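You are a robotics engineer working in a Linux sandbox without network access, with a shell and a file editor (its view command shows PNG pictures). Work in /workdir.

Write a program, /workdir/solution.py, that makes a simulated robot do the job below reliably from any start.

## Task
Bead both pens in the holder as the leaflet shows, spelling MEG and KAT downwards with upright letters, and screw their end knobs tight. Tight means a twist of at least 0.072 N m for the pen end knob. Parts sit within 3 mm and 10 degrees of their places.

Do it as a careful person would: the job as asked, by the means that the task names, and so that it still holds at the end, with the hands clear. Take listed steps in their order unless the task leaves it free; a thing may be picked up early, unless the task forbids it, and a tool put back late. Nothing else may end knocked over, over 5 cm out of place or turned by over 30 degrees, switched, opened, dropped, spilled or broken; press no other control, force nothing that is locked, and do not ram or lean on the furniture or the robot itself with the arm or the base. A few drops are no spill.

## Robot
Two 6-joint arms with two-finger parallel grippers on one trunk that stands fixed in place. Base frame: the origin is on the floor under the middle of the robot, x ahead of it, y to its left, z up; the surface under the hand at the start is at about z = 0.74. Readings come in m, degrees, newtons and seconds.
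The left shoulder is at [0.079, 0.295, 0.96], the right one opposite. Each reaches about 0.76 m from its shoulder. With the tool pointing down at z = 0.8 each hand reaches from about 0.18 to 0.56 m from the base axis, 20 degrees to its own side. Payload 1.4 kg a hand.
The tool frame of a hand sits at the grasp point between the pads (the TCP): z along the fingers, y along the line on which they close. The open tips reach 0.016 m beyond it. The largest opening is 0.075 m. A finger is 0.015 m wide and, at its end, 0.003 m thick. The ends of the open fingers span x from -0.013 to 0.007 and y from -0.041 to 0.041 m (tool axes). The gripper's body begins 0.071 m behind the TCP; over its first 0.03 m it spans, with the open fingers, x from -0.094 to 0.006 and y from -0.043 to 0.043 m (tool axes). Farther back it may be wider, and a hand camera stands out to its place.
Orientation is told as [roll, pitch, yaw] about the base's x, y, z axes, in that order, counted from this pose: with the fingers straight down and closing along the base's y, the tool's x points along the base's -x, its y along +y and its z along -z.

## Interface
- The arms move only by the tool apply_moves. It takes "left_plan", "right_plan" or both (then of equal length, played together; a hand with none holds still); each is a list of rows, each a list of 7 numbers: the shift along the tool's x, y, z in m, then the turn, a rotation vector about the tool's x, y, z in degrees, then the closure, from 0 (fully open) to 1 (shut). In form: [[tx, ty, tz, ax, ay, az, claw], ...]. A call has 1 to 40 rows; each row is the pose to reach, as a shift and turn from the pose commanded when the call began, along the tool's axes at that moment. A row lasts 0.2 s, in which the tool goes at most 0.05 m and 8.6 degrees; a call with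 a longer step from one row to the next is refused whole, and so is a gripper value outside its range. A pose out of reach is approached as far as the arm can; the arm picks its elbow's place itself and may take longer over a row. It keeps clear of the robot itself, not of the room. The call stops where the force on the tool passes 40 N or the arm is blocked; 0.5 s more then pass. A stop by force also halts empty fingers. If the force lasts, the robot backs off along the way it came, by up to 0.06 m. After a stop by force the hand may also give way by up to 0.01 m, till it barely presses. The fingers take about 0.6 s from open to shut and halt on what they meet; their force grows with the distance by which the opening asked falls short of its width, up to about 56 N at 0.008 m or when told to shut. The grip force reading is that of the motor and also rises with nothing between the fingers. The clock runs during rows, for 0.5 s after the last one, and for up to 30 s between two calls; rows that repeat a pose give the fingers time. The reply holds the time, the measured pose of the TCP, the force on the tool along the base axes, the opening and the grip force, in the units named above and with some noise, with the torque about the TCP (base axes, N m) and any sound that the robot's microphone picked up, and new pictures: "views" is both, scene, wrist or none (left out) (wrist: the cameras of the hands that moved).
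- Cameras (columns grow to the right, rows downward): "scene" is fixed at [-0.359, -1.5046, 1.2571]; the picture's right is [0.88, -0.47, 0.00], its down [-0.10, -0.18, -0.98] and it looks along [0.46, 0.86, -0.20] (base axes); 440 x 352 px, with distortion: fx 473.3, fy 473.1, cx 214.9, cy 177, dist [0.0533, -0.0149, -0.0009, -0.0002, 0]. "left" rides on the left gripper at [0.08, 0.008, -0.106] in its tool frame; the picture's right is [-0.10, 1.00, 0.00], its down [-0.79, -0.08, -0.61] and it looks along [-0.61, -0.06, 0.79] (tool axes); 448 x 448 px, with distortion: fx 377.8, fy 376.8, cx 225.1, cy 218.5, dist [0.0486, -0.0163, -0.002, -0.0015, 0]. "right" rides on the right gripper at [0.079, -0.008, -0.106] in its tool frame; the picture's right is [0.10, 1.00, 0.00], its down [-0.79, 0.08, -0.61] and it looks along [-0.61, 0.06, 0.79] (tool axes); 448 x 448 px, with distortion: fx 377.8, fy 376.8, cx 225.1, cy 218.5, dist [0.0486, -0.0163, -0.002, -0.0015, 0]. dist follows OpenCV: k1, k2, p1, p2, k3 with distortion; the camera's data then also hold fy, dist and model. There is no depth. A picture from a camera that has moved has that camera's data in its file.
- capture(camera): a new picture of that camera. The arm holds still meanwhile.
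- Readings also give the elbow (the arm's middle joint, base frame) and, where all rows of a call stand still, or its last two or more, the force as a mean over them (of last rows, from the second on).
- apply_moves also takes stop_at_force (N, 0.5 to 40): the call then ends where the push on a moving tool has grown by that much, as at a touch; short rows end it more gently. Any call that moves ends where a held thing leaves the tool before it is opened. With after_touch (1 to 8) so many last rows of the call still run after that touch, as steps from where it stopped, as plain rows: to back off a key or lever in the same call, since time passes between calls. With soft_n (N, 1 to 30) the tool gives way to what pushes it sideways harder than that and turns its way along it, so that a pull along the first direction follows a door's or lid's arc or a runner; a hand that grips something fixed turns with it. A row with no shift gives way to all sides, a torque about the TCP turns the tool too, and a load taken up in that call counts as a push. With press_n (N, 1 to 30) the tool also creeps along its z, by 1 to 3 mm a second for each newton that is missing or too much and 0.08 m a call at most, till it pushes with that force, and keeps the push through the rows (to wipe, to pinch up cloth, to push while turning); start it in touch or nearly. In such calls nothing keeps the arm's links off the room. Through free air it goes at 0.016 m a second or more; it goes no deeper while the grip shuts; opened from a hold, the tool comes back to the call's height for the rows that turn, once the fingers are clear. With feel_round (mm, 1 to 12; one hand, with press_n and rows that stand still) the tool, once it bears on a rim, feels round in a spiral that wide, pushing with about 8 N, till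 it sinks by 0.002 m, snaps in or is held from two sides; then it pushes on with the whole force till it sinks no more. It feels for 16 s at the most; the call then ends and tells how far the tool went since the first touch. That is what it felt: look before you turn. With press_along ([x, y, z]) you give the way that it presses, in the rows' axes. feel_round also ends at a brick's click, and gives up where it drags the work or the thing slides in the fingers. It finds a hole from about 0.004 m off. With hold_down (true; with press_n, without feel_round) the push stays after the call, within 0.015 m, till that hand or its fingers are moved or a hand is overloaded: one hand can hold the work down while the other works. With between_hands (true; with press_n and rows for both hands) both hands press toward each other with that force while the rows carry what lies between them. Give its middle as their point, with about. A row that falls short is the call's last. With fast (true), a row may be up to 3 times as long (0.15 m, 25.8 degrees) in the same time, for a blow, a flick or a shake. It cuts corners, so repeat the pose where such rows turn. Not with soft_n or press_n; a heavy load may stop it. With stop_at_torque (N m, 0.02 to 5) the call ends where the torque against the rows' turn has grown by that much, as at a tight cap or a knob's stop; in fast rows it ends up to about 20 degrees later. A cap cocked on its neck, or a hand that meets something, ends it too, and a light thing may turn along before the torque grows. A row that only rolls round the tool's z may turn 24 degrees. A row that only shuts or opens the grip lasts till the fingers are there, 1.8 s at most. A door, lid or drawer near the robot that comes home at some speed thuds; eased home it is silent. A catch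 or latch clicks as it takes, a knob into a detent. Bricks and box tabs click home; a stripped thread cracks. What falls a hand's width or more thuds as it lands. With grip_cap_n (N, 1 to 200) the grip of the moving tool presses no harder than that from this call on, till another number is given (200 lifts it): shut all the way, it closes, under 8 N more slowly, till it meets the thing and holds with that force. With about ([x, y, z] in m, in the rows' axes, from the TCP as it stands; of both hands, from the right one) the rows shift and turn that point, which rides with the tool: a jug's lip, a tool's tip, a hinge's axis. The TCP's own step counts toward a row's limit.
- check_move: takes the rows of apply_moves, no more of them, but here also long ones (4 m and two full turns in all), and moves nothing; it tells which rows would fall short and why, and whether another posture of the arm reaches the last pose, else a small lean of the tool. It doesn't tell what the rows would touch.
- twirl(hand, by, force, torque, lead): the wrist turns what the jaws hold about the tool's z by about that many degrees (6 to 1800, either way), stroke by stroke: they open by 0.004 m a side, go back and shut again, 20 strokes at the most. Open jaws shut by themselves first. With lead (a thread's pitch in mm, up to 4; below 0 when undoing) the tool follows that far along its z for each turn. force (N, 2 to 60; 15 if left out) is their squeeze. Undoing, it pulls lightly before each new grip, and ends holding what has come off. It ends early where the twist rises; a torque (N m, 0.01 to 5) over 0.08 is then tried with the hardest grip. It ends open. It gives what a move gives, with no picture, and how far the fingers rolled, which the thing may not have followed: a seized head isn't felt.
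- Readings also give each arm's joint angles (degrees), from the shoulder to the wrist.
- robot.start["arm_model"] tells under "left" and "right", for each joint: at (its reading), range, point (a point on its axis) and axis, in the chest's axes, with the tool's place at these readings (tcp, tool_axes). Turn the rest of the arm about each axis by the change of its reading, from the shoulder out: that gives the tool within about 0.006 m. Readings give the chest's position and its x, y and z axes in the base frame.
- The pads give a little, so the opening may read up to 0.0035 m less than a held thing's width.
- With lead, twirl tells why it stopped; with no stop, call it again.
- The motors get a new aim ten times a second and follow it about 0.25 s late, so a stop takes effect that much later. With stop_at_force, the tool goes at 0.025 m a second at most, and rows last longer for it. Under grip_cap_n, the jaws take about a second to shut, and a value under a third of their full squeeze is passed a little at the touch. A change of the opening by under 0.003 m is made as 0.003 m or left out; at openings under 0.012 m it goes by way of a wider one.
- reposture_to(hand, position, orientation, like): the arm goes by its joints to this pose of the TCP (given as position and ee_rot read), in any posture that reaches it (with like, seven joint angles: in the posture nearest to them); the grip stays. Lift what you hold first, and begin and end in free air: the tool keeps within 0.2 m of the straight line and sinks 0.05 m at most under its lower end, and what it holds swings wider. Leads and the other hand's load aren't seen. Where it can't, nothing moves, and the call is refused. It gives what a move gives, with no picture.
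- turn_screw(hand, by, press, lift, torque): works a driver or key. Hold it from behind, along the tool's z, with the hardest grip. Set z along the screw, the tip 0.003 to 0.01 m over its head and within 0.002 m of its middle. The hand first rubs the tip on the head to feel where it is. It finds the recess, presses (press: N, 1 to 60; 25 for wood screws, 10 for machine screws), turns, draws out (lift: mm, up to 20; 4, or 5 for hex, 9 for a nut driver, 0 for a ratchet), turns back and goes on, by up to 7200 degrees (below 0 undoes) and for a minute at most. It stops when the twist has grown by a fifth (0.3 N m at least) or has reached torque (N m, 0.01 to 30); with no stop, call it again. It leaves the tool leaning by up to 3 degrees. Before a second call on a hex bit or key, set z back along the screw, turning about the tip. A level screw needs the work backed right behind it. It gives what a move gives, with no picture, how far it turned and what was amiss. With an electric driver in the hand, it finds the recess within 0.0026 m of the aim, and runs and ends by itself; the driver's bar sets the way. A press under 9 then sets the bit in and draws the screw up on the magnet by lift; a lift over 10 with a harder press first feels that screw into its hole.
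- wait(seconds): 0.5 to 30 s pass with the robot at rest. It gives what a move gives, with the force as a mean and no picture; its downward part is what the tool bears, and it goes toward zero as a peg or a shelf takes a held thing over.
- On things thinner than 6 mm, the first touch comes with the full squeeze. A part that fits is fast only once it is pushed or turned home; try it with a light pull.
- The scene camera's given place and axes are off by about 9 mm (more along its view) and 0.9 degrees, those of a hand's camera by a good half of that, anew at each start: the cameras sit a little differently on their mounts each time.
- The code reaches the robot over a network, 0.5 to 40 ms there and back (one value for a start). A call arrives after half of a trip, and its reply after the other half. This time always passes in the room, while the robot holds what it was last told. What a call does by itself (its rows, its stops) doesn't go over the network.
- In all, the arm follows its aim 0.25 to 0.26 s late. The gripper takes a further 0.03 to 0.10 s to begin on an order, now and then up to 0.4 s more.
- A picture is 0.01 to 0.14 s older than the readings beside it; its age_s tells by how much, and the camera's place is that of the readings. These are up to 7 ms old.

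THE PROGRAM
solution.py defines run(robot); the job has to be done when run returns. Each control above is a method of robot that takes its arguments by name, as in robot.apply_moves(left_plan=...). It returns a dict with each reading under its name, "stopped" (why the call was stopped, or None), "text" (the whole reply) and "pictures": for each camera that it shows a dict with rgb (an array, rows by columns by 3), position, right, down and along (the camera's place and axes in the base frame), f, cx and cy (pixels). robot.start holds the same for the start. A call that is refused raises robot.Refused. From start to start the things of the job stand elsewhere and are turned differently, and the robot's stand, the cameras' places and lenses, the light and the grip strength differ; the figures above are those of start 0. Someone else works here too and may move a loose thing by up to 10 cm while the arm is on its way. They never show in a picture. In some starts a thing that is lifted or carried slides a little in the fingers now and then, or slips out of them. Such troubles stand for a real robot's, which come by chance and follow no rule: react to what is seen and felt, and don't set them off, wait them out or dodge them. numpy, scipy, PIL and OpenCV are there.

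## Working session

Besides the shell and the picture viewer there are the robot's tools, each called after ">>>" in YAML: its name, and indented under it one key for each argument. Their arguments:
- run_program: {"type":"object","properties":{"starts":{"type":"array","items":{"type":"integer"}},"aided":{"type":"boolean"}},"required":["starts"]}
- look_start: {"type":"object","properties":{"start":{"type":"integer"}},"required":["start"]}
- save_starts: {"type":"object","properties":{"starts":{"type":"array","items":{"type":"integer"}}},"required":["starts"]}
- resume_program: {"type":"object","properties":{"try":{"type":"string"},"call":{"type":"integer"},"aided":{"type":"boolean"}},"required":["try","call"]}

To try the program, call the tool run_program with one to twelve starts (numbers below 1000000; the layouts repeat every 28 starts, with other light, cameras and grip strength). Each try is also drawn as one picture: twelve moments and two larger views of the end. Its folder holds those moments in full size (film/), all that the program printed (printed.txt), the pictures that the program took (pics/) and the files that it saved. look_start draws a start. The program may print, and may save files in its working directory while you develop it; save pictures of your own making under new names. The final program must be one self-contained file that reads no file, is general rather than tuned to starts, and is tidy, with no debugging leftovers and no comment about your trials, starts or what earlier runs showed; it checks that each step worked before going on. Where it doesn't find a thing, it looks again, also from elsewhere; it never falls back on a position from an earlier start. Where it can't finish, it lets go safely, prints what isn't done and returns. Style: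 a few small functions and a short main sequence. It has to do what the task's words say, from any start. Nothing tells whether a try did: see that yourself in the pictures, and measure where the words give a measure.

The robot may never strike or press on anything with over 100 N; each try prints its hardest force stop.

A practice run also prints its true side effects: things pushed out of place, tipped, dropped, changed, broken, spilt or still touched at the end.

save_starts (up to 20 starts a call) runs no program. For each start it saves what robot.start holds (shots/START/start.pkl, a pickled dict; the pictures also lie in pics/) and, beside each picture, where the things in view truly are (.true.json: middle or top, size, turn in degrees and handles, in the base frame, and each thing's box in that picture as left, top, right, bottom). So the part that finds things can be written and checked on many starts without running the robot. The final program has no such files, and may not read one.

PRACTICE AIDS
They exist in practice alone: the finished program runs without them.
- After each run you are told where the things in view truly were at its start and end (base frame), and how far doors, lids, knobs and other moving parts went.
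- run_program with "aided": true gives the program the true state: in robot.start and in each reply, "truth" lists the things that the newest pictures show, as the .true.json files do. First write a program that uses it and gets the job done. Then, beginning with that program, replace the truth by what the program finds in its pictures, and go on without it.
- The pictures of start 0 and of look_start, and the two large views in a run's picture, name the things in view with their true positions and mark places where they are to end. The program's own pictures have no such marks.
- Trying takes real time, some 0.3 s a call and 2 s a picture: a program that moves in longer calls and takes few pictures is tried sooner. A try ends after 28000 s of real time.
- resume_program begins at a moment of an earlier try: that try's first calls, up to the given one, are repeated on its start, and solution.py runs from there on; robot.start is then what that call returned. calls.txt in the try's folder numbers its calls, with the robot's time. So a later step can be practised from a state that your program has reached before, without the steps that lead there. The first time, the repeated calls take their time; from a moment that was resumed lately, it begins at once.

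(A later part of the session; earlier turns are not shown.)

```bash
cd /workdir; cat parts/00_head.py parts/10_geom.py parts/20_kin.py parts/25_arm.py
```

```text
"""Beads the two name pens as the leaflet shows and screws their end knobs tight.

Lengths are in metres and angles in radians. A pose is a 4 x 4 matrix in the base frame.
"""
from copy import copy
from dataclasses import dataclass, field, replace
from functools import cached_property
from itertools import combinations, product

import cv2
import numpy as np
from scipy.linalg import block_diag
from scipy.optimize import least_squares
from scipy.spatial.distance import cdist
from scipy.spatial.transform import Rotation

MM, DEG = 1e-3, np.pi / 180
X, Y, Z = np.eye(3)
TABLE = 0.74
# The leaflet: the beads of each pen from the bottom up, which spell MEG and KAT from the top down.
NAMES = {"pink": ("white", "green", "yellow", "red", "white"), "teal": ("black", "blue", "purple", "orange", "black")}
ATTEMPTS = 4


class Trouble(Exception):
    """A step that could not be done."""


# ---------------------------------------------------------------- geometry

def turn(axis, angle):
    return Rotation.from_rotvec(np.asarray(angle)[..., None] * axis).as_matrix()


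def pose(place=(0, 0, 0), axes=np.eye(3)):
    result = np.zeros(np.broadcast_shapes(np.shape(place)[:-1], np.shape(axes)[:-2]) + (4, 4))
    result[..., :3, :3], result[..., :3, 3], result[..., 3, 3] = axes, place, 1
    return result


def carry(frame, points):
    """Points given in a frame (or in each of many frames), in the frame's parent."""
    return points @ np.swapaxes(frame[..., :3, :3], -1, -2) + frame[..., None, :3, 3]


def inverse(frame):
    return np.linalg.inv(frame)


def rotation_vector(axes):
    return Rotation.from_matrix(axes).as_rotvec()


def shifted(frame, changes):
    """A pose shifted along the base's axes and turned about its own origin."""
    return pose(frame[:3, 3] + changes[..., :3], Rotation.from_rotvec(changes[..., 3:]).as_matrix() @ frame[:3, :3])


def difference(start, end):
    """The change that takes one pose to another."""
    return np.r_[end[:3, 3] - start[:3, 3], rotation_vector(end[:3, :3] @ start[:3, :3].T)]


def between(start, end, count):
    return shifted(start, np.linspace(0, 1, count + 1)[1:, None] * difference(start, end))


def raised(frame, height):
    return pose(height * Z) @ frame


def yaw_of(frame):
    return np.arctan2(frame[1, 0], frame[0, 0])


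def unit(vectors):
    return vectors / np.linalg.norm(vectors, axis=-1, keepdims=True)


def across(way):
    """Two directions square to a way and to each other."""
    return np.linalg.svd(way[None])[2][1:]


def all_ways(*choices):
    return [values.ravel() for values in np.meshgrid(*choices)]


def wrap(angle, period=2 * np.pi):
    return (angle + period / 2) % period - period / 2


DOWN = np.diag([-1.0, 1.0, -1.0])


def aim(heading, tilt, roll=0.0):
    """Tool axes with the fingers tilted from straight down towards a heading."""
    return turn(Z, heading) @ turn(Y, -np.asarray(tilt)) @ turn(Z, roll) @ DOWN


@dataclass
class Box:
    pose: np.ndarray
    half: np.ndarray

    def distance(self, points):
        beyond = np.abs((points - self.pose[:3, 3]) @ self.pose[:3, :3]) - self.half
        return np.linalg.norm(np.maximum(beyond, 0), axis=-1) + np.minimum(beyond.max(-1), 0)

    @property
    def top(self):
        return self.pose[2, 3] + self.half[2]

    def spans(self, points):
        """Whether some points lie over or under the box."""
        return self.distance(points * [1, 1, 0] + self.pose[2, 3] * Z) < MM

    def hides(self, points, eye):
        start, rays = (eye - self.pose[:3, 3]) @ self.pose[:3, :3], (points - eye) @ self.pose[:3, :3] + 1e-12
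        inner = np.sign(rays) * (self.half - 2 * MM)
        enters, leaves = ((-inner - start) / rays).max(-1), ((inner - start) / rays).min(-1)
        return (enters < np.minimum(leaves, 1)) & (leaves > 0)


def box_round(frame, parts):
    low, high = np.vstack(parts).min(0), np.vstack(parts).max(0)
    return Box(frame @ pose((low + high) / 2), (high - low) / 2)


# ---------------------------------------------------------------- the arms

SHOULDER, UPPER_ARM, FOREARM, WRIST = 0.02 * X, 0.264 * Z, 0.245 * X + 0.06 * Z, -0.074 * Z
HAND = np.array([-0.044, 0, -0.1663])
JOINT_AXES = (Z, Y, Y, Y, X, Z)
JOINT_RANGE = np.array([[-140, -86, -62, -176.5, -85, -115], [140, 116, 83, -3.5, 85, 115]]) * DEG


def links(base, joints):
    """The frames of the six joints and of the tool, for one posture or many."""
    offsets = (base, SHOULDER, UPPER_ARM, FOREARM, WRIST, 0 * Z)
    frames = [np.eye(4)]
    for offset, axis, angle in zip(offsets, JOINT_AXES, np.moveaxis(joints, -1, 0)):
        frames.append(frames[-1] @ pose(offset, turn(axis, angle)))
    return frames[1:] + [frames[-1] @ pose(HAND, DOWN)]


def posture(base, tool):
    """The joint angles, elbow up, for one tool pose or many; NaN where it is too far."""
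    axes = tool[..., :3, :3] @ DOWN
    wrist = tool[..., :3, 3] - axes @ HAND - base
    swing = np.arctan2(wrist[..., 1], wrist[..., 0])
    pitch, side, roll = Rotation.from_matrix(turn(Z, -swing) @ axes).as_euler("YXZ").T
    out = np.hypot(wrist[..., 0], wrist[..., 1]) - SHOULDER[0] - WRIST[2] * np.sin(pitch)
    up = wrist[..., 2] - WRIST[2] * np.cos(pitch)
    upper, fore = UPPER_ARM[2], np.linalg.norm(FOREARM)
    cosine = (out ** 2 + up ** 2 - upper ** 2 - fore ** 2) / (2 * upper * fore)
    bend = np.arccos(np.where(np.abs(cosine) <= 1, cosine, np.nan))
    shoulder = np.arctan2(out, up) - np.arctan2(fore * np.sin(bend), upper + fore * np.cos(bend))
    elbow = bend - np.arctan2(FOREARM[0], FOREARM[2])
    return np.stack([swing, shoulder, elbow, pitch - shoulder - elbow, side, roll], -1)


OPENING = 75 * MM
ROW_SHIFT, ROW_TURN, ROW_BEND = 36 * MM, 7 * DEG, 6 * DEG


class Arm:
    """One arm: its last readings, its calibration and its moves, all in true poses."""

    def __init__(self, robot, name):
        self.robot, self.name, self.reading = robot, name, robot.start
        self.side = 1 if name == "left" else -1
        self.base = np.array(robot.start["chest position"]) + [0.06, 0.3 * self.side, 0]
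        self.offsets, self.sag, self.stand = np.zeros(6), np.zeros(6), np.eye(4)
        camera = robot.start["pictures"][name]
        axes = Rotation.from_matrix(np.c_[camera["right"], camera["down"], camera["along"]]).as_matrix()
        self.mount = inverse(self.told) @ pose(camera["position"], axes)
        self.claw, self.held, self.balance, self.screens = 0.0, None, np.ones(3), []

    def read(self, what):
        return self.reading[f"{self.name}_{what}"]

    @property
    def motors(self):
        angles = np.delete(self.read("joint angles"), 2) - [0, 0, 90, 90, 90, 0]
        return angles * [-self.side, 1, 1, 1, self.side, self.side] * DEG

    @property
    def told(self):
        """The tool's pose as the motors tell it."""
        axes = Rotation.from_euler("xyz", self.read("ee_rot"), degrees=True).as_matrix()
        return pose(self.read("position"), axes @ DOWN)

    @property
    def tool(self):
        return self.correction(self.motors) @ self.told

    def bend(self, joints):
        """How far the joints truly lie from their readings: offsets, and sag under the hand's weight."""
        frames = links(self.base, joints)
        levers = [np.cross(frame[..., :3, :3] @ axis, frames[-1][..., :3, 3] - frame[..., :3, 3])[..., 2]
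                  for frame, axis in zip(frames, JOINT_AXES)]
        return self.offsets - self.sag * np.stack(levers, -1)

    def correction(self, motors, play=0.0):
        true = self.stand @ links(self.base, motors + self.bend(motors) + play)[-1]
        return true @ inverse(links(self.base, motors)[-1])

    def motors_for(self, tools):
        joints = np.nan_to_num(posture(self.base, inverse(self.stand) @ tools), nan=np.pi)
        return joints - self.bend(joints)

    def reaches(self, tools):
        motors = self.motors_for(tools)
        return ((motors > JOINT_RANGE[0]) & (motors < JOINT_RANGE[1])).all(-1)

    def play(self, steps, claws=None, **options):
        """Plays rows, given as poses seen from the tool; returns why they were stopped, or None."""
        claws = [self.claw] * len(steps) if claws is None else claws
        rows = np.c_[steps[:, :3, 3], rotation_vector(steps[:, :3, :3]) / DEG, claws]
        self.reading = self.robot.apply_moves(**{f"{self.name}_plan": rows.tolist()}, **options)
        self.claw = float(claws[-1])
        return self.reading["stopped"]

    def follow(self, motors, pace=1.0, **options):
        """Goes through postures that lie close together, at a share of the greatest pace and slower at the end."""
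        motors = np.r_[self.motors[None], motors]
        tools = links(self.base, motors)[-1]
        steps = inverse(tools[:-1]) @ tools[1:]
        efforts = [np.linalg.norm(steps[:, :3, 3], axis=1) / ROW_SHIFT, np.abs(np.diff(motors[:, :3], axis=0)).max(1) / ROW_BEND,
                   np.linalg.norm(rotation_vector(steps[:, :3, :3]), axis=1) / ROW_TURN]
        total = np.r_[0, np.cumsum(np.max(efforts, 0))] / pace
        rows_left = np.arange(int(total[-1]) + 3)[::-1]
        stops = total[-1] - rows_left ** 2 / (rows_left + 2 * pace)
        picks = np.searchsorted(total, stops[stops >= 0] - 1e-9)
        for part in np.array_split(picks, len(picks) // 40 + 1):
            stopped = self.play(inverse(self.told) @ tools[part], **options)
            if stopped:
                return stopped

    def glide(self, tool, **options):
        """Goes to a pose by the joints."""
        return self.follow(np.linspace(self.motors, self.motors_for(tool), 200), **options)

    def line(self, tool, pace=0.25, **options):
        """Goes straight to a pose."""
        return self.follow(self.motors_for(between(self.tool, tool, 200)), pace, **options)

    def settle(self, tool, within=0.6 * MM, tries=8):
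        """Goes straight to a pose, and nudges the tool while the soft joints leave it off; its height counts half."""
        self.line(tool)
        for _ in range(tries):
            change = difference(self.tool, tool)
            if np.linalg.norm(change[:3] * [1, 1, 0.5]) < within:
                break
            self.line(shifted(self.tool, 0.6 * change))

    def open_to(self, width, rows=1, **options):
        return self.play(np.tile(np.eye(4), (rows, 1, 1)), [1 - width / OPENING] * rows, **options)

    def look(self):
        self.play(np.eye(4)[None], views="wrist")
        return Shot(self, self.reading["pictures"][self.name])
```

```bash
cd /workdir; cat parts/30_shot.py parts/32_shapes.py parts/35_fit.py parts/40_calibrate.py
```

```text
# ---------------------------------------------------------------- pictures

GRAIN = 4


def sample(picture, pixels):
    """A picture's values between its pixels."""
    count = np.size(pixels) // 2
    rows = np.resize(np.float32(pixels), (count // 1000 + 1, min(count, 1000), 2))
    values = cv2.remap(picture, rows, None, cv2.INTER_LINEAR).reshape(-1, *picture.shape[2:])
    return values[:count].reshape(np.shape(pixels)[:-1] + picture.shape[2:])


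class Shot:
    """A picture of a hand camera, with the arm's state when it was taken."""

    def __init__(self, arm, picture):
        self.arm, self.motors, self.told, self.width = arm, arm.motors, arm.told, arm.read("grip_width")
        self.rgb = np.asarray(picture["rgb"], np.uint8)
        self.lens = np.array([[picture["f"], 0, picture["cx"]], [0, picture["fy"], picture["cy"]], [0, 0, 1]])
        self.distortion, self.screens = np.asarray(picture["dist"], float), arm.screens
        self.place()

    def place(self, play=0.0):
        self.tool = self.arm.correction(self.motors, play) @ self.told

    @property
    def camera(self):
        return self.tool @ self.arm.mount

    @property
    def eye(self):
        return self.camera[:3, 3]

    def from_hand(self):
        """The same shot with the tool's frame in place of the base frame."""
        view = copy(self)
        view.tool, view.screens = np.eye(4), []
        return view

    def pixels(self, points):
        seen = (points - self.eye) @ self.camera[:3, :3]
        x, y = np.moveaxis(np.clip(seen[..., :2] / np.maximum(seen[..., 2:], MM), -1.2, 1.2), -1, 0)
        k1, k2, p1, p2, _ = self.distortion
        r2 = x * x + y * y
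        radial = 1 + k1 * r2 + k2 * r2 * r2
        bent = [x * radial + 2 * p1 * x * y + p2 * (r2 + 2 * x * x), y * radial + 2 * p2 * x * y + p1 * (r2 + 2 * y * y)]
        return np.stack(bent, -1) * np.diag(self.lens)[:2] + self.lens[:2, 2]

    def sights(self, pixels):
        """The directions of pixels in the camera's frame."""
        flat = cv2.undistortPoints(np.reshape(pixels, (-1, 1, 2)).astype(float), self.lens, self.distortion)[:, 0]
        return unit(np.c_[flat, np.ones(len(flat))])

    @cached_property
    def lab(self):
        return cv2.cvtColor(np.float32(self.rgb * self.arm.balance / 255), cv2.COLOR_RGB2Lab)

    @cached_property
    def spottiness(self):
        """How well each pixel is ringed by edges that face it from about a bead's radius."""
        reach = np.moveaxis(np.mgrid[-16:17, -16:17], 0, -1)[..., ::-1]
        sides = []
        for x, y, _ in ring(1, corners=12):
            facing = np.sqrt(np.maximum(self.slopes @ np.float32([x * x - y * y, 2 * x * y, y * y - x * x]), 0))
            ray = np.exp(-((reach @ [x, y] - 8.5) / 4.5) ** 4 - (reach @ [-y, x] / 2) ** 2)
            sides.append(np.log1p(cv2.filter2D(facing, -1, ray / ray.sum()).clip(0)))
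        return np.sort(sides, 0)[:6].mean(0)

    @cached_property
    def slopes(self):
        smooth = cv2.GaussianBlur(self.lab, (0, 0), 0.7)
        dx, dy = cv2.Scharr(smooth, -1, 1, 0) / 32, cv2.Scharr(smooth, -1, 0, 1) / 32
        return np.dstack([(dx * dx).sum(2), 2 * (dx * dy).sum(2), (dy * dy).sum(2)])

    def edges(self, pixels, normals):
        """The energy of the edges across the normals at some pixels; that of the grain is under 1."""
        x, y = normals.T
        energy = (sample(self.slopes, pixels) * np.c_[x * x, x * y, y * y]).sum(-1)
        return np.maximum(energy, 0) / 4

    def agreement(self, pixels, normals):
        """From -1 to 1, how clearly there are edges across the normals at some pixels, whatever their contrast."""
        x, y = normals.T
        slopes = sample(self.slopes, pixels)
        return (slopes * np.c_[x * x - y * y, 2 * x * y, y * y - x * x]).sum(-1) / (slopes[..., 0] + slopes[..., 2] + GRAIN)

    @cached_property
    def clear(self):
        """Where the picture is free of the gripper."""
        mask = self.without(both_fingers(FINGER, self.width) + PALM, self.tool)
        return cv2.erode(mask, np.ones((9, 9), np.uint8), borderValue=0)

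    def without(self, parts, frame):
        mask = np.ones(self.rgb.shape[:2], np.uint8)
        for part in parts:
            hull = cv2.convexHull(self.pixels(carry(frame, part)).astype(np.float32))
            cv2.fillConvexPoly(mask, np.round(hull).astype(np.int32), 0)
        return mask

    def sees(self, points):
        seen = sample(self.clear, self.pixels(points)) > 0
        for box in self.screens:
            seen &= ~box.hides(points, self.eye)
        return seen

    def on_level(self, pixels, height):
        rays = self.sights(pixels) @ self.camera[:3, :3].T
        return self.eye + rays * (height - self.eye[2]) / np.minimum(rays[:, 2:], -1e-3)


# ---------------------------------------------------------------- shapes, as lists of convex parts

def ring(radius, height=0.0, corners=24):
    angles = np.arange(corners) * 2 * np.pi / corners
    return np.c_[radius * np.cos(angles), radius * np.sin(angles), np.full(corners, height)]


def lathed(*profile, corners=24):
    return np.vstack([ring(radius, height, corners) for radius, height in profile])


def block(length, width, low, high):
    return np.array(list(product((-length / 2, length / 2), (-width / 2, width / 2), (low, high))))


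def in_mm(*parts):
    return [part * MM for part in parts]


HOLES = [ring(2.65, 7), ring(2.65, -7)]
CUBE = in_mm(block(14, 14, -7, 7), block(14, 14, 7, 7), block(14, 14, -7, -7), *HOLES)
ROUND = in_mm(lathed(*[(np.sqrt(8.5 ** 2 - z ** 2), z) for z in np.linspace(-7, 7, 9)]), *HOLES)
KNOB = in_mm(lathed((7, -7.7), (7, 2), (6.4, 4.6), (5.2, 6.4), (3, 7.5), (0, 7.8)), ring(7, -7.7))
# A pen has its origin at its foot; the blocks have theirs in the middle of their tops.
PEN_LENGTH, COLLAR, BEAD, PEN_FOOT = 155 * MM, 78 * MM, 14 * MM, TABLE + 6 * MM
PEN = in_mm(lathed((0.5, 0), (6.35, 12), (6.35, 76), corners=6), ring(6.25, 78), lathed((2, 78), (2, 148)), lathed((2.1, 148), (2.1, 153.7), (1, 155)))
SOCKETS, RACK_HOLES = np.array([40 * Y, -40 * Y]) * MM, np.array([35 * Y, -35 * Y]) * MM
DOT = np.array([-28, 0, -20]) * MM
HOLDER = in_mm(block(50, 150, -46, 0), block(50, 150, 0, 0), *[ring(6.9, corners=6) + socket / MM for socket in SOCKETS])
RACK = in_mm(block(60, 130, -40, 0), block(60, 130, 0, 0))
BOARD = in_mm(block(152, 152, -6, 0), block(152, 152, 0, 0))

FINGER_EDGES = in_mm(np.array([[6.4, 2.5, 13.9], [6.35, 7.4, -13.4]]), np.array([[6.35, 7.4, -13.4], [6.2, 22.6, -49.6]]),
                     np.array([[6.4, -0.3, 13.9], [-3.2, 0, 14.4], [-15.7, 0, 1.8], [-32.4, 1.2, -16.4], [6.4, 1, -16.6]]))
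FINGER = in_mm(np.array([[6.4, 2.5, 13.9], [6.4, -0.3, 13.9], [-3.2, 0, 14.4], [-3.2, 2.5, 14.4], [6.4, 7.4, -13.4],
                         [6.4, 0.8, -13.4], [-29.5, 1, -13.4], [-29.5, 6, -13.4]]),
               np.array([[6.4, 7.4, -13.4], [6.4, 0.8, -13.4], [-29.5, 1, -13.4], [-29.5, 6, -13.4], [6.2, 25, -55],
                         [6.2, 25, -75], [6.2, 3.5, -75], [-72, 3.5, -60], [-72, 20, -60]]))
PALM = in_mm(np.array(list(product((-60, 8), (-48, 48), (-100, -67)))))


def both_fingers(parts, width):
    return [(part + width / 2 * Y) * [1, side, 1] for part in parts for side in (1, -1)]


# ---------------------------------------------------------------- fitting shapes to edges

WOBBLE = 2


def outline(shot, parts, frame, most=90):
    """Points along the outlines of a shape's parts, in its own frame, and the normals there in the picture."""
    points, normals = [], []
    for part in parts:
        pixels = shot.pixels(carry(frame, part))
        corners = cv2.convexHull(pixels.astype(np.float32), returnPoints=False)[:, 0]
        corners = np.r_[corners, corners[0]]
        sides = np.diff(pixels[corners], axis=0)
        way = np.r_[0, np.cumsum(np.linalg.norm(sides, axis=1))]
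        stops = np.linspace(0, way[-1], int(np.clip(way[-1] / 1.5, 8, most)), endpoint=False)
        points.append(np.stack([np.interp(stops, way, column) for column in part[corners].T], -1))
        normals.append(unit(sides[np.searchsorted(way, stops, "right") - 1] @ [[0, -1], [1, 0]]))
    points, normals = np.vstack(points), np.vstack(normals)
    seen = shot.sees(carry(frame, points))
    return points[seen], normals[seen]


def fit(shots, parts, guess, doubt, reach=2.0, wobble=WOBBLE, most=90):
    """The pose near a guess that lays a shape's outlines on the edges in the shots, and how clearly they show there.

    doubt is the spread of the guess, as six numbers or as independent rows of shift and turn. Edges are
    sought within reach pixels at first, and each shot as a whole may lie off by wobble pixels.
    """
    doubt = np.diag(doubt) if np.ndim(doubt) == 1 else np.asarray(doubt)
    size, probes = len(doubt), np.linspace(-2.5, 2.5, 21)[:, None]
    state, nudges = np.zeros(size + 2 * len(shots)), np.r_[np.zeros((1, size)), 0.01 * np.eye(size)]
    for blur in np.r_[np.geomspace(reach, 0.6, int(4 + 4 * np.log(reach / 0.6))), 0.6, 0.6]:
        frames = shifted(guess, (state[:size] + nudges) @ doubt)
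        pull, stiffness, agreements = -state, np.eye(len(state)), [np.zeros(5)]
        for k, shot in enumerate(shots):
            points, normals = outline(shot, parts(shot) if callable(parts) else parts, frames[0], most)
            if not len(points):
                continue
            own = slice(size + 2 * k, size + 2 * k + 2)
            pixels = shot.pixels(carry(frames, points)) + wobble * state[own]
            rates = np.zeros((len(points), len(state)))
            rates[:, :size], rates[:, own] = ((pixels[1:] - pixels[0]) * normals).sum(-1).T / 0.01, wobble * normals
            energy = shot.edges(pixels[0] + blur * probes[..., None] * normals, normals)
            belief = (1 + energy) * np.exp(-probes ** 2 / 2)
            belief /= belief.sum(0)
            middle = (belief * probes).sum(0)
            sharpness = np.clip(1 - (belief * (probes - middle) ** 2).sum(0), 0.3, 1)
            pull = pull + rates.T @ middle / blur
            stiffness = stiffness + (rates.T * sharpness) @ rates / blur ** 2
            agreements.append(shot.agreement(pixels[0], normals))
        state = state + np.linalg.solve(stiffness, pull)
    return shifted(guess, state[:size] @ doubt), np.concatenate(agreements).mean()


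def spot(shots, parts, guess, doubt, wobble):
    """The guess, shifted by up to three times each row of doubt, to where its outlines agree best with the shots."""
    steps = np.stack(all_ways(*[np.linspace(-3, 3, 2 * int(np.linalg.norm(row) / 0.15 / MM) + 3) for row in doubt]), -1)
    places, scores = guess[:3, 3] + steps @ doubt, -0.015 * (steps ** 2).sum(1)
    for shot in shots:
        points, normals = outline(shot, parts(shot) if callable(parts) else parts, guess, 60)
        if len(points):
            moves = shot.pixels(places) - shot.pixels(guess[:3, 3])
            low, high = moves.min(0) - 1, moves.max(0) + 2
            shifts = np.stack(np.meshgrid(*map(np.arange, low, high)), -1)
            sums = shot.agreement(shot.pixels(carry(guess, points)) + shifts[:, :, None], normals).mean(-1)
            sums = cv2.dilate(np.float32(sums), cv2.getStructuringElement(cv2.MORPH_ELLIPSE, (2 * wobble + 1,) * 2))
            scores = scores + sample(sums, moves - low) / len(shots)
    return pose(places[np.argmax(scores)], guess[:3, :3])


def upright(across, up=0.0, yaw=0.0, lean=0.0):
    """The doubt about a standing thing's pose."""
    return np.array([across, across, up, lean, lean, yaw])


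# ---------------------------------------------------------------- calibration

# An arm's errors: joint offsets, sag, shift and turn of its stand, shift and turn of its camera about the fingers.
ARM_USUAL = np.r_[[0] * 6, [0, 0.019, 0.002, 0.014, 0.015, 0], [0, 0, -3 * MM], [0, -0.8 * DEG, 0], [0] * 6]
ARM_DOUBT = np.r_[np.array([0.4, 1, 1, 3, 2, 2.5]) * DEG, [0.005] * 6, np.array([15, 4, 5]) * MM,
                  np.array([0.2, 0.4, 0.01]) * DEG, np.array([0.4, 0.4, 0.8]) * MM, [0.2 * DEG] * 3]
PLAY = 0.07 * DEG
PIXEL = 1 / 380


def softened(errors):
    """Errors, counted in their spreads, with the large ones tamed."""
    return np.sign(errors) * np.sqrt(2 * np.log1p(errors ** 2 / 2))


def best_matches(looks, others):
    """For each feature, the one among the others that clearly looks most like it, or -1."""
    nearest = cv2.BFMatcher().knnMatch(looks, others, k=2)
    return np.array([a.trainIdx if a.distance < 0.8 * b.distance else -1 for a, b in nearest])


def shared_sights(shots):
    """Features seen in two shots: the shots' numbers, the two sights, and whether the pair agrees on it."""
    sift = cv2.SIFT_create(contrastThreshold=0.02, edgeThreshold=6, enable_precise_upscale=True)
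    features = []
    for shot in shots:
        grey = cv2.cvtColor(shot.rgb, cv2.COLOR_RGB2GRAY)
        points, looks = sift.compute(grey, [p for p in sift.detect(grey, shot.clear) if 1.9 < p.size < 9])
        if len(points) > 20:
            features.append((shots.index(shot), shot.sights(cv2.KeyPoint_convert(points)), np.sqrt(looks)))
    found = []
    for (i, sights_i, looks_i), (j, sights_j, looks_j) in combinations(features, 2):
        there, back = best_matches(looks_i, looks_j), best_matches(looks_j, looks_i)
        mutual = (there >= 0) & (back[there] == np.arange(len(there)))
        a, b = np.hsplit(np.unique(np.c_[sights_i[mutual], sights_j[there[mutual]]], axis=0), 2)
        plausible = np.abs(ray_gaps(shots[i].camera, a, shots[j].camera, b)) < 0.1
        a, b = a[plausible], b[plausible]
        agreed = np.zeros(len(a), bool)
        if len(a) >= 15:
            _, inliers = cv2.findEssentialMat(a[:, :2] / a[:, 2:], b[:, :2] / b[:, 2:], np.eye(3), threshold=0.8 * PIXEL)
            if inliers is not None and inliers.sum() >= 12:
                agreed = inliers[:, 0] > 0
        found.append((np.full(len(a), i), a, np.full(len(a), j), b, agreed))
    if sum(pair[-1].any() for pair in found) < len(shots) / 2:
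        raise Trouble("the pictures have too little in common to calibrate the arms")
    return [np.concatenate(column) for column in zip(*found)]


def ray_gaps(cameras_a, sights_a, cameras_b, sights_b):
    """The angles by which pairs of rays miss each other."""
    a = (cameras_a[..., :3, :3] @ sights_a[..., None])[..., 0]
    b = (cameras_b[..., :3, :3] @ sights_b[..., None])[..., 0]
    line = unit(cameras_b[..., :3, 3] - cameras_a[..., :3, 3])
    across_a, across_b = np.cross(line, a), np.cross(line, b)
    return (across_a * b).sum(-1) / np.sqrt((across_a ** 2 + across_b ** 2).sum(-1))


def find_mount(shots):
    """How a hand's camera truly sits, from the outline of the fingers, both nearly shut and open, in its shots."""
    views = []
    for group in ([s for s in shots if s.width < 30 * MM], [s for s in shots if s.width > 30 * MM]):
        view = group[0].from_hand()
        view.slopes, view.clear = np.median([shot.slopes for shot in group], axis=0), np.ones_like(view.clear)
        view.width = np.mean([shot.width for shot in group])
        views.append(view)
    seen, _ = fit(views, lambda view: both_fingers(FINGER_EDGES[:2], view.width), np.eye(4),
                  [4 * MM] * 3 + [0.3 * DEG] * 3, reach=16, wobble=0)
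    seen, clarity = fit(views, lambda view: both_fingers(FINGER_EDGES, view.width), seen,
                         [1 * MM] * 3 + [0.1 * DEG] * 3, reach=2, wobble=0)
    note('finger strength', round(clarity, 2))
    return inverse(seen) @ view.camera


def calibrate(arms, shots):
    """Finds the errors of the arms and their cameras with which all shots show one and the same room."""
    for arm in arms:
        own = [shot for shot in shots if shot.arm is arm]
        colours = np.vstack([shot.rgb[::4, ::4][shot.clear[::4, ::4] > 0] for shot in own]) + 1.0
        arm.balance = 1 / np.median(colours / colours.mean(1, keepdims=True), axis=0)
        arm.mount = find_mount(own)
    mounts = [arm.mount for arm in arms]
    i, a, j, b, used = shared_sights(shots)
    motors, told = np.array([shot.motors for shot in shots]), np.array([shot.told for shot in shots])
    owners = [np.array([shot.arm is arm for shot in shots]) for arm in arms]
    split = len(arms) * len(ARM_DOUBT)

    def gaps(errors):
        plays, cameras = errors[split:].reshape(-1, 6) * PLAY, told.copy()
        for arm, own, mount, values in zip(arms, owners, mounts, errors[:split].reshape(len(arms), -1)):
            arm.offsets, arm.sag, stand, slip = (ARM_USUAL + values * ARM_DOUBT).reshape(4, 6)
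            arm.stand = shifted(pose(arm.base), stand) @ pose(-arm.base)
            arm.mount = shifted(np.eye(4), slip) @ mount
            cameras[own] = arm.correction(motors[own], plays[own]) @ told[own] @ arm.mount
        return ray_gaps(cameras[i], a, cameras[j], b) / PIXEL

    errors = np.zeros(split + len(shots) * 6)
    for spread in (4.0, 1.0, 0.3):
        errors = least_squares(lambda e: np.r_[softened(gaps(e)[used] / spread), e], errors, max_nfev=6).x
        used = np.abs(gaps(errors)) < 3 * spread
    for shot, play in zip(shots, errors[split:].reshape(-1, 6) * PLAY):
        shot.place(play)
    note('calibration', used.sum(), len(used), np.median(np.abs(gaps(errors)[used])).round(3), 'play', errors[split:].std().round(2))
    for arm in arms: note(arm.name, arm.offsets / DEG, arm.sag, arm.mount[:3, 3] / MM)
```

```bash
cd /workdir; cat parts/50_find.py parts/55_bench.py
```

```text
# ---------------------------------------------------------------- finding things

CELL = 2 * MM
GRID = np.moveaxis(np.mgrid[0.12:0.86:CELL, -0.52:0.64:CELL, 0:1], 0, -1)[:, :, 0]
HUES = {"red": 0, "orange": 24, "yellow": 48, "green": 134, "teal": 184, "blue": 222, "purple": 268, "pink": 332}


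def overhead(shots, layer, points):
    """The median of a layer of the pictures at some points; 0 where fewer than two shots see them."""
    values = np.sort([np.where(shot.sees(points), sample(layer(shot), shot.pixels(points)), np.nan) for shot in shots], 0)
    count = np.isfinite(values).sum(0, keepdims=True)
    return np.where(count > 1, np.take_along_axis(values, np.maximum(count - 1, 0) // 2, 0), 0)[0].astype(np.float32)


def peaks(scores, apart, least):
    """The cells that score highest in their surroundings, best first."""
    smooth = cv2.GaussianBlur(scores, (0, 0), 0.7)
    cells = np.argwhere((smooth == cv2.dilate(smooth, np.ones((int(2 * apart / CELL) + 1,) * 2))) & (smooth > least))
    return sorted(map(tuple, cells), key=lambda cell: -smooth[cell])


def watching(shots, place, most=8):
    """The nearest shots that see a place."""
    around = place + ring(4 * MM, corners=4)
    return sorted((shot for shot in shots if shot.sees(around).all()), key=lambda shot: np.linalg.norm(shot.eye - place))[:most]


def colours_at(shots, place):
    """Samples of a small thing's colours, how full each is, and how light the thing is beside the rest of the picture."""
    disc = np.vstack([ring(radius * MM, corners=12) for radius in (2, 3.5, 5)])
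    seen = [sample(shot.rgb, shot.pixels(place + disc @ shot.camera[:3, :3].T)) for shot in shots]
    colours = np.vstack([own * shot.arm.balance for own, shot in zip(seen, shots)])
    light = np.median([own.mean(1) / np.median(shot.rgb[shot.clear > 0]) for own, shot in zip(seen, shots)])
    return colours, np.ptp(colours, axis=1) / (colours.max(1) + 20), light


def hue_gaps(shots, place, names):
    """By how many degrees the hue of a small thing lies off each of some named ones."""
    colours, fullness, _ = colours_at(shots, place)
    telling = colours[np.argsort(fullness * np.where(colours.max(1) > 240, 0.5, 1))[-len(colours) // 3:]]
    hues = cv2.cvtColor(np.float32(telling[None]), cv2.COLOR_RGB2HSV)[0, :, 0]
    return {name: np.median(np.abs(wrap(hues - HUES[name], 360))) for name in names}


def hue_at(shots, place, names):
    gaps = hue_gaps(shots, place, names)
    return min(gaps, key=gaps.get)


def woodness(shot):
    _, red, yellow = np.moveaxis(shot.lab, -1, 0)
    return np.float32((yellow > 12) & (red > -0.3 * yellow) & (red < yellow))


def lightness(shot):
    return shot.lab[..., 0] - np.median(shot.lab[..., 0][shot.clear > 0])


def find_block(shots, shape, layer, where=True):
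    """The pose of a block that stands out from the table in a layer of the pictures; its x points away from the robot."""
    size = np.ptp(shape[0], axis=0)
    points = GRID + (TABLE + size[2]) * Z
    seen = np.minimum(overhead(shots, layer, points), overhead(shots, layer, GRID + (TABLE + 5 * MM) * Z))
    yaws, scores = np.arange(-90, 90, 5) * DEG, []
    for yaw in yaws:
        beyond = Box(pose(axes=turn(Z, yaw)), size / 2).distance(GRID[:71, :71] * 2 - GRID[35, 35] * 2)
        inside, outside = beyond < 0, (beyond > 2 * CELL) & (beyond < 6 * CELL)
        kernel = cv2.resize(inside / inside.sum() - outside / outside.sum(), (141, 141))
        scores.append(cv2.filter2D(seen, -1, kernel))
    found = [(None, 0.0)]
    for cell in peaks(np.max(scores, 0) * where, 40 * MM, 0)[:3]:
        guess, own = pose(points[cell], turn(Z, yaws[np.argmax(scores, 0)[cell]])), watching(shots, points[cell], 12)
        guess, _ = fit(own, shape, guess, upright(4 * MM, 5 * MM, 3 * DEG), reach=8, wobble=0.6)
        found.append(fit(own, shape, guess, upright(MM, MM, DEG, DEG), wobble=1))
    frame, clarity = max(found, key=lambda result: result[1])
    note('block', np.ptp(shape[0], axis=0), None if frame is None else frame[:3, 3], [round(f[1], 2) for f in found])
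    if clarity < 0.58:
        raise Trouble("the holder, the rack or the peg board was not found")
    return frame


def levelling(points, heights):
    """The shift and tip that bring some points to their known heights."""
    middle = points.mean(0)
    terms = np.c_[np.ones(len(points)), (points - middle)[:, :2]]
    plane = least_squares(lambda plane: softened((terms @ plane + points[:, 2] - heights) / MM), np.zeros(3), x_scale=MM).x
    return shifted(pose(middle), np.array([0, 0, plane[0], plane[2], -plane[1], 0])) @ pose(-middle)


def shape_of(name):
    return CUBE if name in LETTERS else KNOB if name == "knob" else ROUND


@dataclass(eq=False)
class Piece:
    """A bead or a knob; the z of its pose runs along its hole, towards its proper top."""
    name: str
    pose: np.ndarray
    clarity: float = 0.0
    sure: bool = False

    @property
    def shape(self):
        return shape_of(self.name)

    @property
    def place(self):
        return self.pose[:3, 3]

    @property
    def middle(self):
        """The point by which it is taken."""
        return self.place

    @property
    def flats(self):
        """The directions, in its own frame, in which the pads can lie flat on it."""
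        return np.r_[np.eye(3), -np.eye(3)] if self.shape is CUBE else ring(1, corners=72)

    @property
    def best_lean(self):
        """The tilt of the tool that suits it best."""
        return (47 if self.shape is PEN else 42 if self.shape is KNOB else 33) * DEG

    @property
    def mouth(self):
        return self.point(self.shape[0][:, 2].min())

    @property
    def stands(self):
        return (abs(self.pose[2, 2]) if self.shape is ROUND else self.pose[2, 2]) > 0.9

    def point(self, height):
        return self.place + height * self.pose[:3, 2]

    def carried(self, frame):
        return replace(self, pose=frame @ self.pose)

    def parts(self, shot):
        """The body, and the ends that are turned towards the camera."""
        towards = unit(shot.eye - self.place) @ self.pose[:3, 2]
        return self.shape[:1] + [end for end in self.shape[1:] if np.sign(end[0, 2]) * towards > 0.15]

    def fitted(self, shots, doubt, **options):
        frame, clarity = fit(shots, self.parts, self.pose, doubt, **options)
        return replace(self, pose=frame, clarity=clarity)

    def spotted(self, shots, shifts, turns=(0, 0, 0), **options):
        """The piece where the shots show it, given its doubt as rows of shifts and as turns about the three axes."""
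        wobble = WOBBLE * (len(shots) > 1)
        rough = replace(self, pose=spot(shots, self.parts, self.pose, shifts, wobble))
        return rough.fitted(shots, block_diag(shifts / 2, np.diag(turns)), wobble=wobble, **options)

    def sighted(self, shot, doubt, turns=(0, 0, 0)):
        """The piece where one shot shows it; its distance from the camera is left as it was."""
        return self.spotted([shot], doubt * across(self.middle - shot.eye), turns)


@dataclass(eq=False)
class Pen(Piece):
    """A pen, with the names of the beads on it."""
    beads: list = field(default_factory=list)
    shape, flats = PEN, ring(1, corners=12)[1::2]

    @property
    def middle(self):
        return self.point(58 * MM)

    @property
    def tip(self):
        return self.point(PEN_LENGTH)

    @property
    def seat(self):
        """The height over the foot at which the next bead comes to rest."""
        return COLLAR + BEAD * len(self.beads)

    def seated(self, name, level):
        """A bead at some level on the pen, or a knob at the top before it is screwed home."""
        return Piece(name, self.pose @ pose((COLLAR + (level + 0.5) * BEAD + 3 * MM * (name == "knob")) * Z))

    def parts(self, shot):
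        stack = [shape_of(name)[0] + (COLLAR + (k + 0.5) * BEAD) * Z for k, name in enumerate(self.beads)]
        return PEN[:2] + stack + [np.maximum(part, [-1, -1, self.seat]) for part in PEN[2:]]


def stroke(*corners):
    return np.reshape(corners, (-1, 2))


# The letter on each colour of cube, as strokes in mm, and whether it is darker (-1) or lighter (1) than the cube.
LETTERS = {"red": (1, [stroke(-3.3, -4, -3.3, 3, -2.7, 3, 0, -3.9, 2.7, 3, 3.3, 3, 3.3, -4)]),
           "yellow": (-1, [stroke(3.2, 3.6, -2.9, 3.6, -2.9, -4.4, 3.4, -4.4), stroke(-2.9, -0.4, 2.7, -0.4)]),
           "green": (1, [stroke(3.2, 2.1, 1.7, 3.2, -0.8, 3.3, -2.8, 2.2, -3.5, -0.3, -2.9, -2.7, -0.9, -4, 1.5, -4, 3.5, -2.9, 3.5, -0.8, 1.1, -0.8)]),
           "orange": (-1, [stroke(-3.1, 3.4, -3.1, -4.3), stroke(2.7, 3.4, -2.6, -1.1), stroke(-0.8, 0.1, 3.3, -4.3)]),
           "purple": (1, [stroke(-3.6, -4.4, -0.2, 3.4, 0.2, 3.4, 3.6, -4.4), stroke(-2.4, -2.1, 2.4, -2.1)]),
           "blue": (1, [stroke(-3.7, 3.7, 3.7, 3.7), stroke(0, 3.7, 0, -4.7)]),
           "pink": (1, [stroke(-3, -4.3, -3, 3.4, 1.8, 3.4, 3, 1.4, 1.8, -0.7, -3, -0.7), stroke(0.8, -0.7, 3.2, -4.3)])}
FACE = np.dstack([np.full((23, 23), 7), *np.meshgrid(*[np.linspace(-5.5, 5.5, 23)] * 2)]) * MM
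WAYS_UP = Rotation.from_rotvec(np.array([0 * X, X, -X, Y, -Y, 2 * X]) * np.pi / 2).as_matrix()


def pattern(values):
    return unit(np.ravel(values - np.mean(values)) + 1e-9)


def faces_of(name):
    """A cube's six faces, as their axes and the patterns that they should show."""
    ink, strokes = LETTERS[name]
    lines = [np.int32(16 * (2 * line + 11)) for line in strokes]
    letter = cv2.polylines(np.zeros(FACE.shape[:2], np.float32), lines, False, ink, 2, shift=4)
    hole = -np.float32(np.linalg.norm(FACE[..., 1:], axis=-1) < 2.7 * MM)
    letter, hole = (pattern(cv2.GaussianBlur(face, (0, 0), 1)) for face in (letter, hole))
    return [(turn(Z, k * np.pi / 2), letter) for k in range(4)] + [(turn(Y, side * np.pi / 2), hole) for side in (1, -1)]


def read_cube(shots, cube):
    """The cube, named by its colour and its letter, with its pose turned so that the letters stand along z."""
    places, gaps = [cube.sighted(shot, MM).place for shot in shots], hue_gaps(shots, cube.place, LETTERS)

    def likeness(reading):
        total = -0.15 * gaps[reading.name]
        for (axes, expected), (shot, place) in product(faces_of(reading.name), zip(shots, places)):
            face = pose(place, reading.pose[:3, :3] @ axes)
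            points, width = carry(face, FACE), unit(shot.eye - place) @ face[:3, 0] / np.linalg.norm(shot.eye - place)
            if width > 0.8 and shot.sees(points).all():
                total += width ** 2 * pattern(sample(shot.lab, shot.pixels(points))[..., 0]) @ expected
        return total

    readings = [replace(cube, name=name, pose=frame) for name in sorted(gaps, key=gaps.get)[:2] for frame in cube.pose @ pose(axes=WAYS_UP)]
    note('  read', [(r.name, round(gaps[r.name]), r.pose[2, 2].round(), round(likeness(r))) for r in sorted(readings, key=likeness)[::-1][:3]]) if len(shots) < 4 else 0
    return max(readings, key=likeness)


def clearest(shots, place, doubt, *choices):
    """Of some kinds of piece, each with ways in which it may be turned, the one that shows most clearly near a place."""
    pieces = [Piece(name, pose(place, axes)).spotted(shots[:5], np.diag([doubt, doubt, 1.2 * MM]), 15 * DEG * Z, most=30)
              for name, ways in choices for axes in ways]
    best = max(pieces, key=lambda piece: piece.clarity + 0.05 * piece.stands)
    return best.fitted(shots, upright(MM, 0.7 * MM, 4 * DEG), reach=1.5)


def identify(shots, place):
    """The piece that lies about at a place."""
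    standing, lying = [np.eye(3)], list(turn(Z, np.arange(8) * np.pi / 4) @ turn(Y, np.pi / 2))
    cubes = ("red", turn(Z, np.array([0, 30, 60]) * DEG))
    place = clearest(shots, place, 6 * MM, cubes, ("white", standing), ("knob", standing)).place
    _, fullness, light = colours_at(shots, place)
    if np.percentile(fullness, 70) > 0.2:
        choices = [("teal", standing)] * (hue_at(shots, place, HUES) == "teal") or [cubes]
    elif light < 0.62:
        choices = [cubes, ("black", standing + lying[:4])]
    else:
        choices = [cubes, ("white", standing + lying[:4]), ("knob", standing + lying)]
    piece = clearest(shots, place, 1.5 * MM, *choices)
    return read_cube(shots, piece) if piece.shape is CUBE else piece


# ---------------------------------------------------------------- what is known of the bench

PEGS = 2 * MM
BEAM = Box(pose((0.045, 0, 0.823)), np.array([0.12, 0.44, 0.033]))
SIDE_WALL = 0.46


class Bench:
    """The arms, and where the things are."""

    def __init__(self, robot):
        self.arms = self.left, self.right = Arm(robot, "left"), Arm(robot, "right")
        self.holder = self.rack = self.board = None
        self.sockets, self.pens, self.pieces, self.clutter, self.looks = {}, {}, [], [], 0

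    def other(self, arm):
        return self.right if arm is self.left else self.left

    @property
    def heading(self):
        return yaw_of(self.holder)

    @property
    def tabs(self):
        return box_round(self.holder, in_mm(block(24, 194, -46, -39)))

    @property
    def blocks(self):
        """The boxes on which a small thing may stand."""
        return [box_round(self.holder, HOLDER), box_round(self.rack, RACK), box_round(raised(self.board, PEGS), BOARD)]

    def floor(self, points):
        """The height of what things stand on at some points."""
        return np.max([np.where(box.spans(points), box.top, TABLE) for box in self.blocks], 0)

    def remember(self, piece):
        if piece.shape is PEN:
            self.pens[piece.name] = piece
        else:
            self.pieces.append(piece)

    def forget(self, piece):
        self.pens = {name: pen for name, pen in self.pens.items() if pen is not piece}
        self.pieces = [other for other in self.pieces if other is not piece]

    def boxes(self, but=None):
        """The large things, without one that is being handled and the block that a small one stands on."""
        wall = Box(pose(axes=self.holder[:3, :3]) @ pose((SIDE_WALL + 1) * Y), np.array([2, 1, 2]))
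        blocks = [box for box in self.blocks if but is None or but.shape is PEN or not box.spans(but.place)]
        pens = [box_round(pen.pose, in_mm(block(17, 17, 0, 165))) for pen in self.pens.values() if pen is not but]
        return [BEAM, wall, self.tabs] + blocks + pens

    def balls(self, but=None):
        """The small things, as rows of x, y, z and radius."""
        pieces = [np.r_[piece.place, 9.5 * MM] for piece in self.pieces if piece is not but]
        return np.reshape(pieces + [np.r_[place, 18 * MM] for place in self.clutter], (-1, 4))

    def find_blocks(self, shots):
        away = np.linalg.norm((GRID - self.holder[:3, 3])[..., :2], axis=-1)
        self.rack = find_block(shots, RACK, woodness, (away > 0.08) & (away < 0.36))
        self.board = find_block(shots, BOARD, lightness, (away > 0.1) & (away < 0.33))
        for arm in self.arms:
            arm.screens[:] = self.blocks[:2]

    def level(self, shots):
        """Sets the calibration level by the tops of the blocks."""
        blocks = ((self.holder, HOLDER), (self.rack, RACK), (self.board, BOARD))
        corners = np.vstack([carry(frame, shape[1]) for frame, shape in blocks])
        heights = np.repeat([TABLE + np.ptp(shape[0][:, 2]) for _, shape in blocks], 8)
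        change = levelling(corners, heights)
        for arm in self.arms:
            arm.stand = change @ arm.stand
        for shot in shots:
            shot.tool = change @ shot.tool
        self.holder, self.rack, self.board = [pose((change @ frame)[:3, 3], turn(Z, yaw_of(frame))) for frame, _ in blocks]

    def read_dots(self, shots):
        """Notes which socket belongs to which colour."""
        for socket in SOCKETS:
            dot = carry(self.holder, (socket + DOT)[None])[0]
            facing = sorted(watching(shots, dot, 30), key=lambda shot: unit(shot.eye - dot) @ self.holder[:3, 0])
            self.sockets[hue_at(facing[:3], dot, NAMES)] = carry(self.holder, socket[None])[0]

    def find_pens(self, shots):
        """Notes the pens that stand in the rack."""
        for hole in carry(self.rack, RACK_HOLES):
            guess = pose(hole - 34 * MM * Z, self.rack[:3, :3] @ turn(Z, 30 * DEG))
            own = watching(shots, hole + 25 * MM * Z)
            if len(own) > 1:
                pen = Pen(hue_at(own, hole + 20 * MM * Z, NAMES), guess).fitted(own, upright(1.5 * MM, MM, 0, 2 * DEG), reach=4, wobble=1)
                note('pen', pen.name, pen.place, pen.pose[:3, 2], round(pen.clarity, 2))
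                if pen.name in self.sockets and pen.clarity > 0.35:
                    self.pens[pen.name] = pen

    def find_pieces(self, shots):
        """Notes all that looks like a bead or a knob, and where the table is cluttered with other things."""
        points = GRID + (self.floor(GRID) + 7 * MM)[..., None] * Z
        spots = overhead(shots, lambda shot: shot.spottiness, points)
        busy = cv2.medianBlur(np.uint8(100 * spots), 25) / 100 - np.median(spots[spots > 0])
        fittings = np.r_[carry(self.holder, SOCKETS), carry(self.rack, RACK_HOLES)]
        self.pieces, self.clutter = [], []
        for cell in peaks(spots, 12 * MM, 0.6):
            own = watching(shots, points[cell])
            if busy[cell] > 0.1:
                self.clutter.append(points[cell])
            elif len(own) > 1 and self.tabs.distance(points[cell]) > 5 * MM and cdist([points[cell]], fittings).min() > BEAD:
                piece = identify(own, points[cell])
                if all(np.linalg.norm(piece.place - other.place) > 10 * MM for other in self.pieces):
                    self.pieces.append(piece)
        for p in self.pieces: note('piece', p.name, p.place, 'up', p.pose[2, 2].round(1), round(p.clarity, 2))
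```

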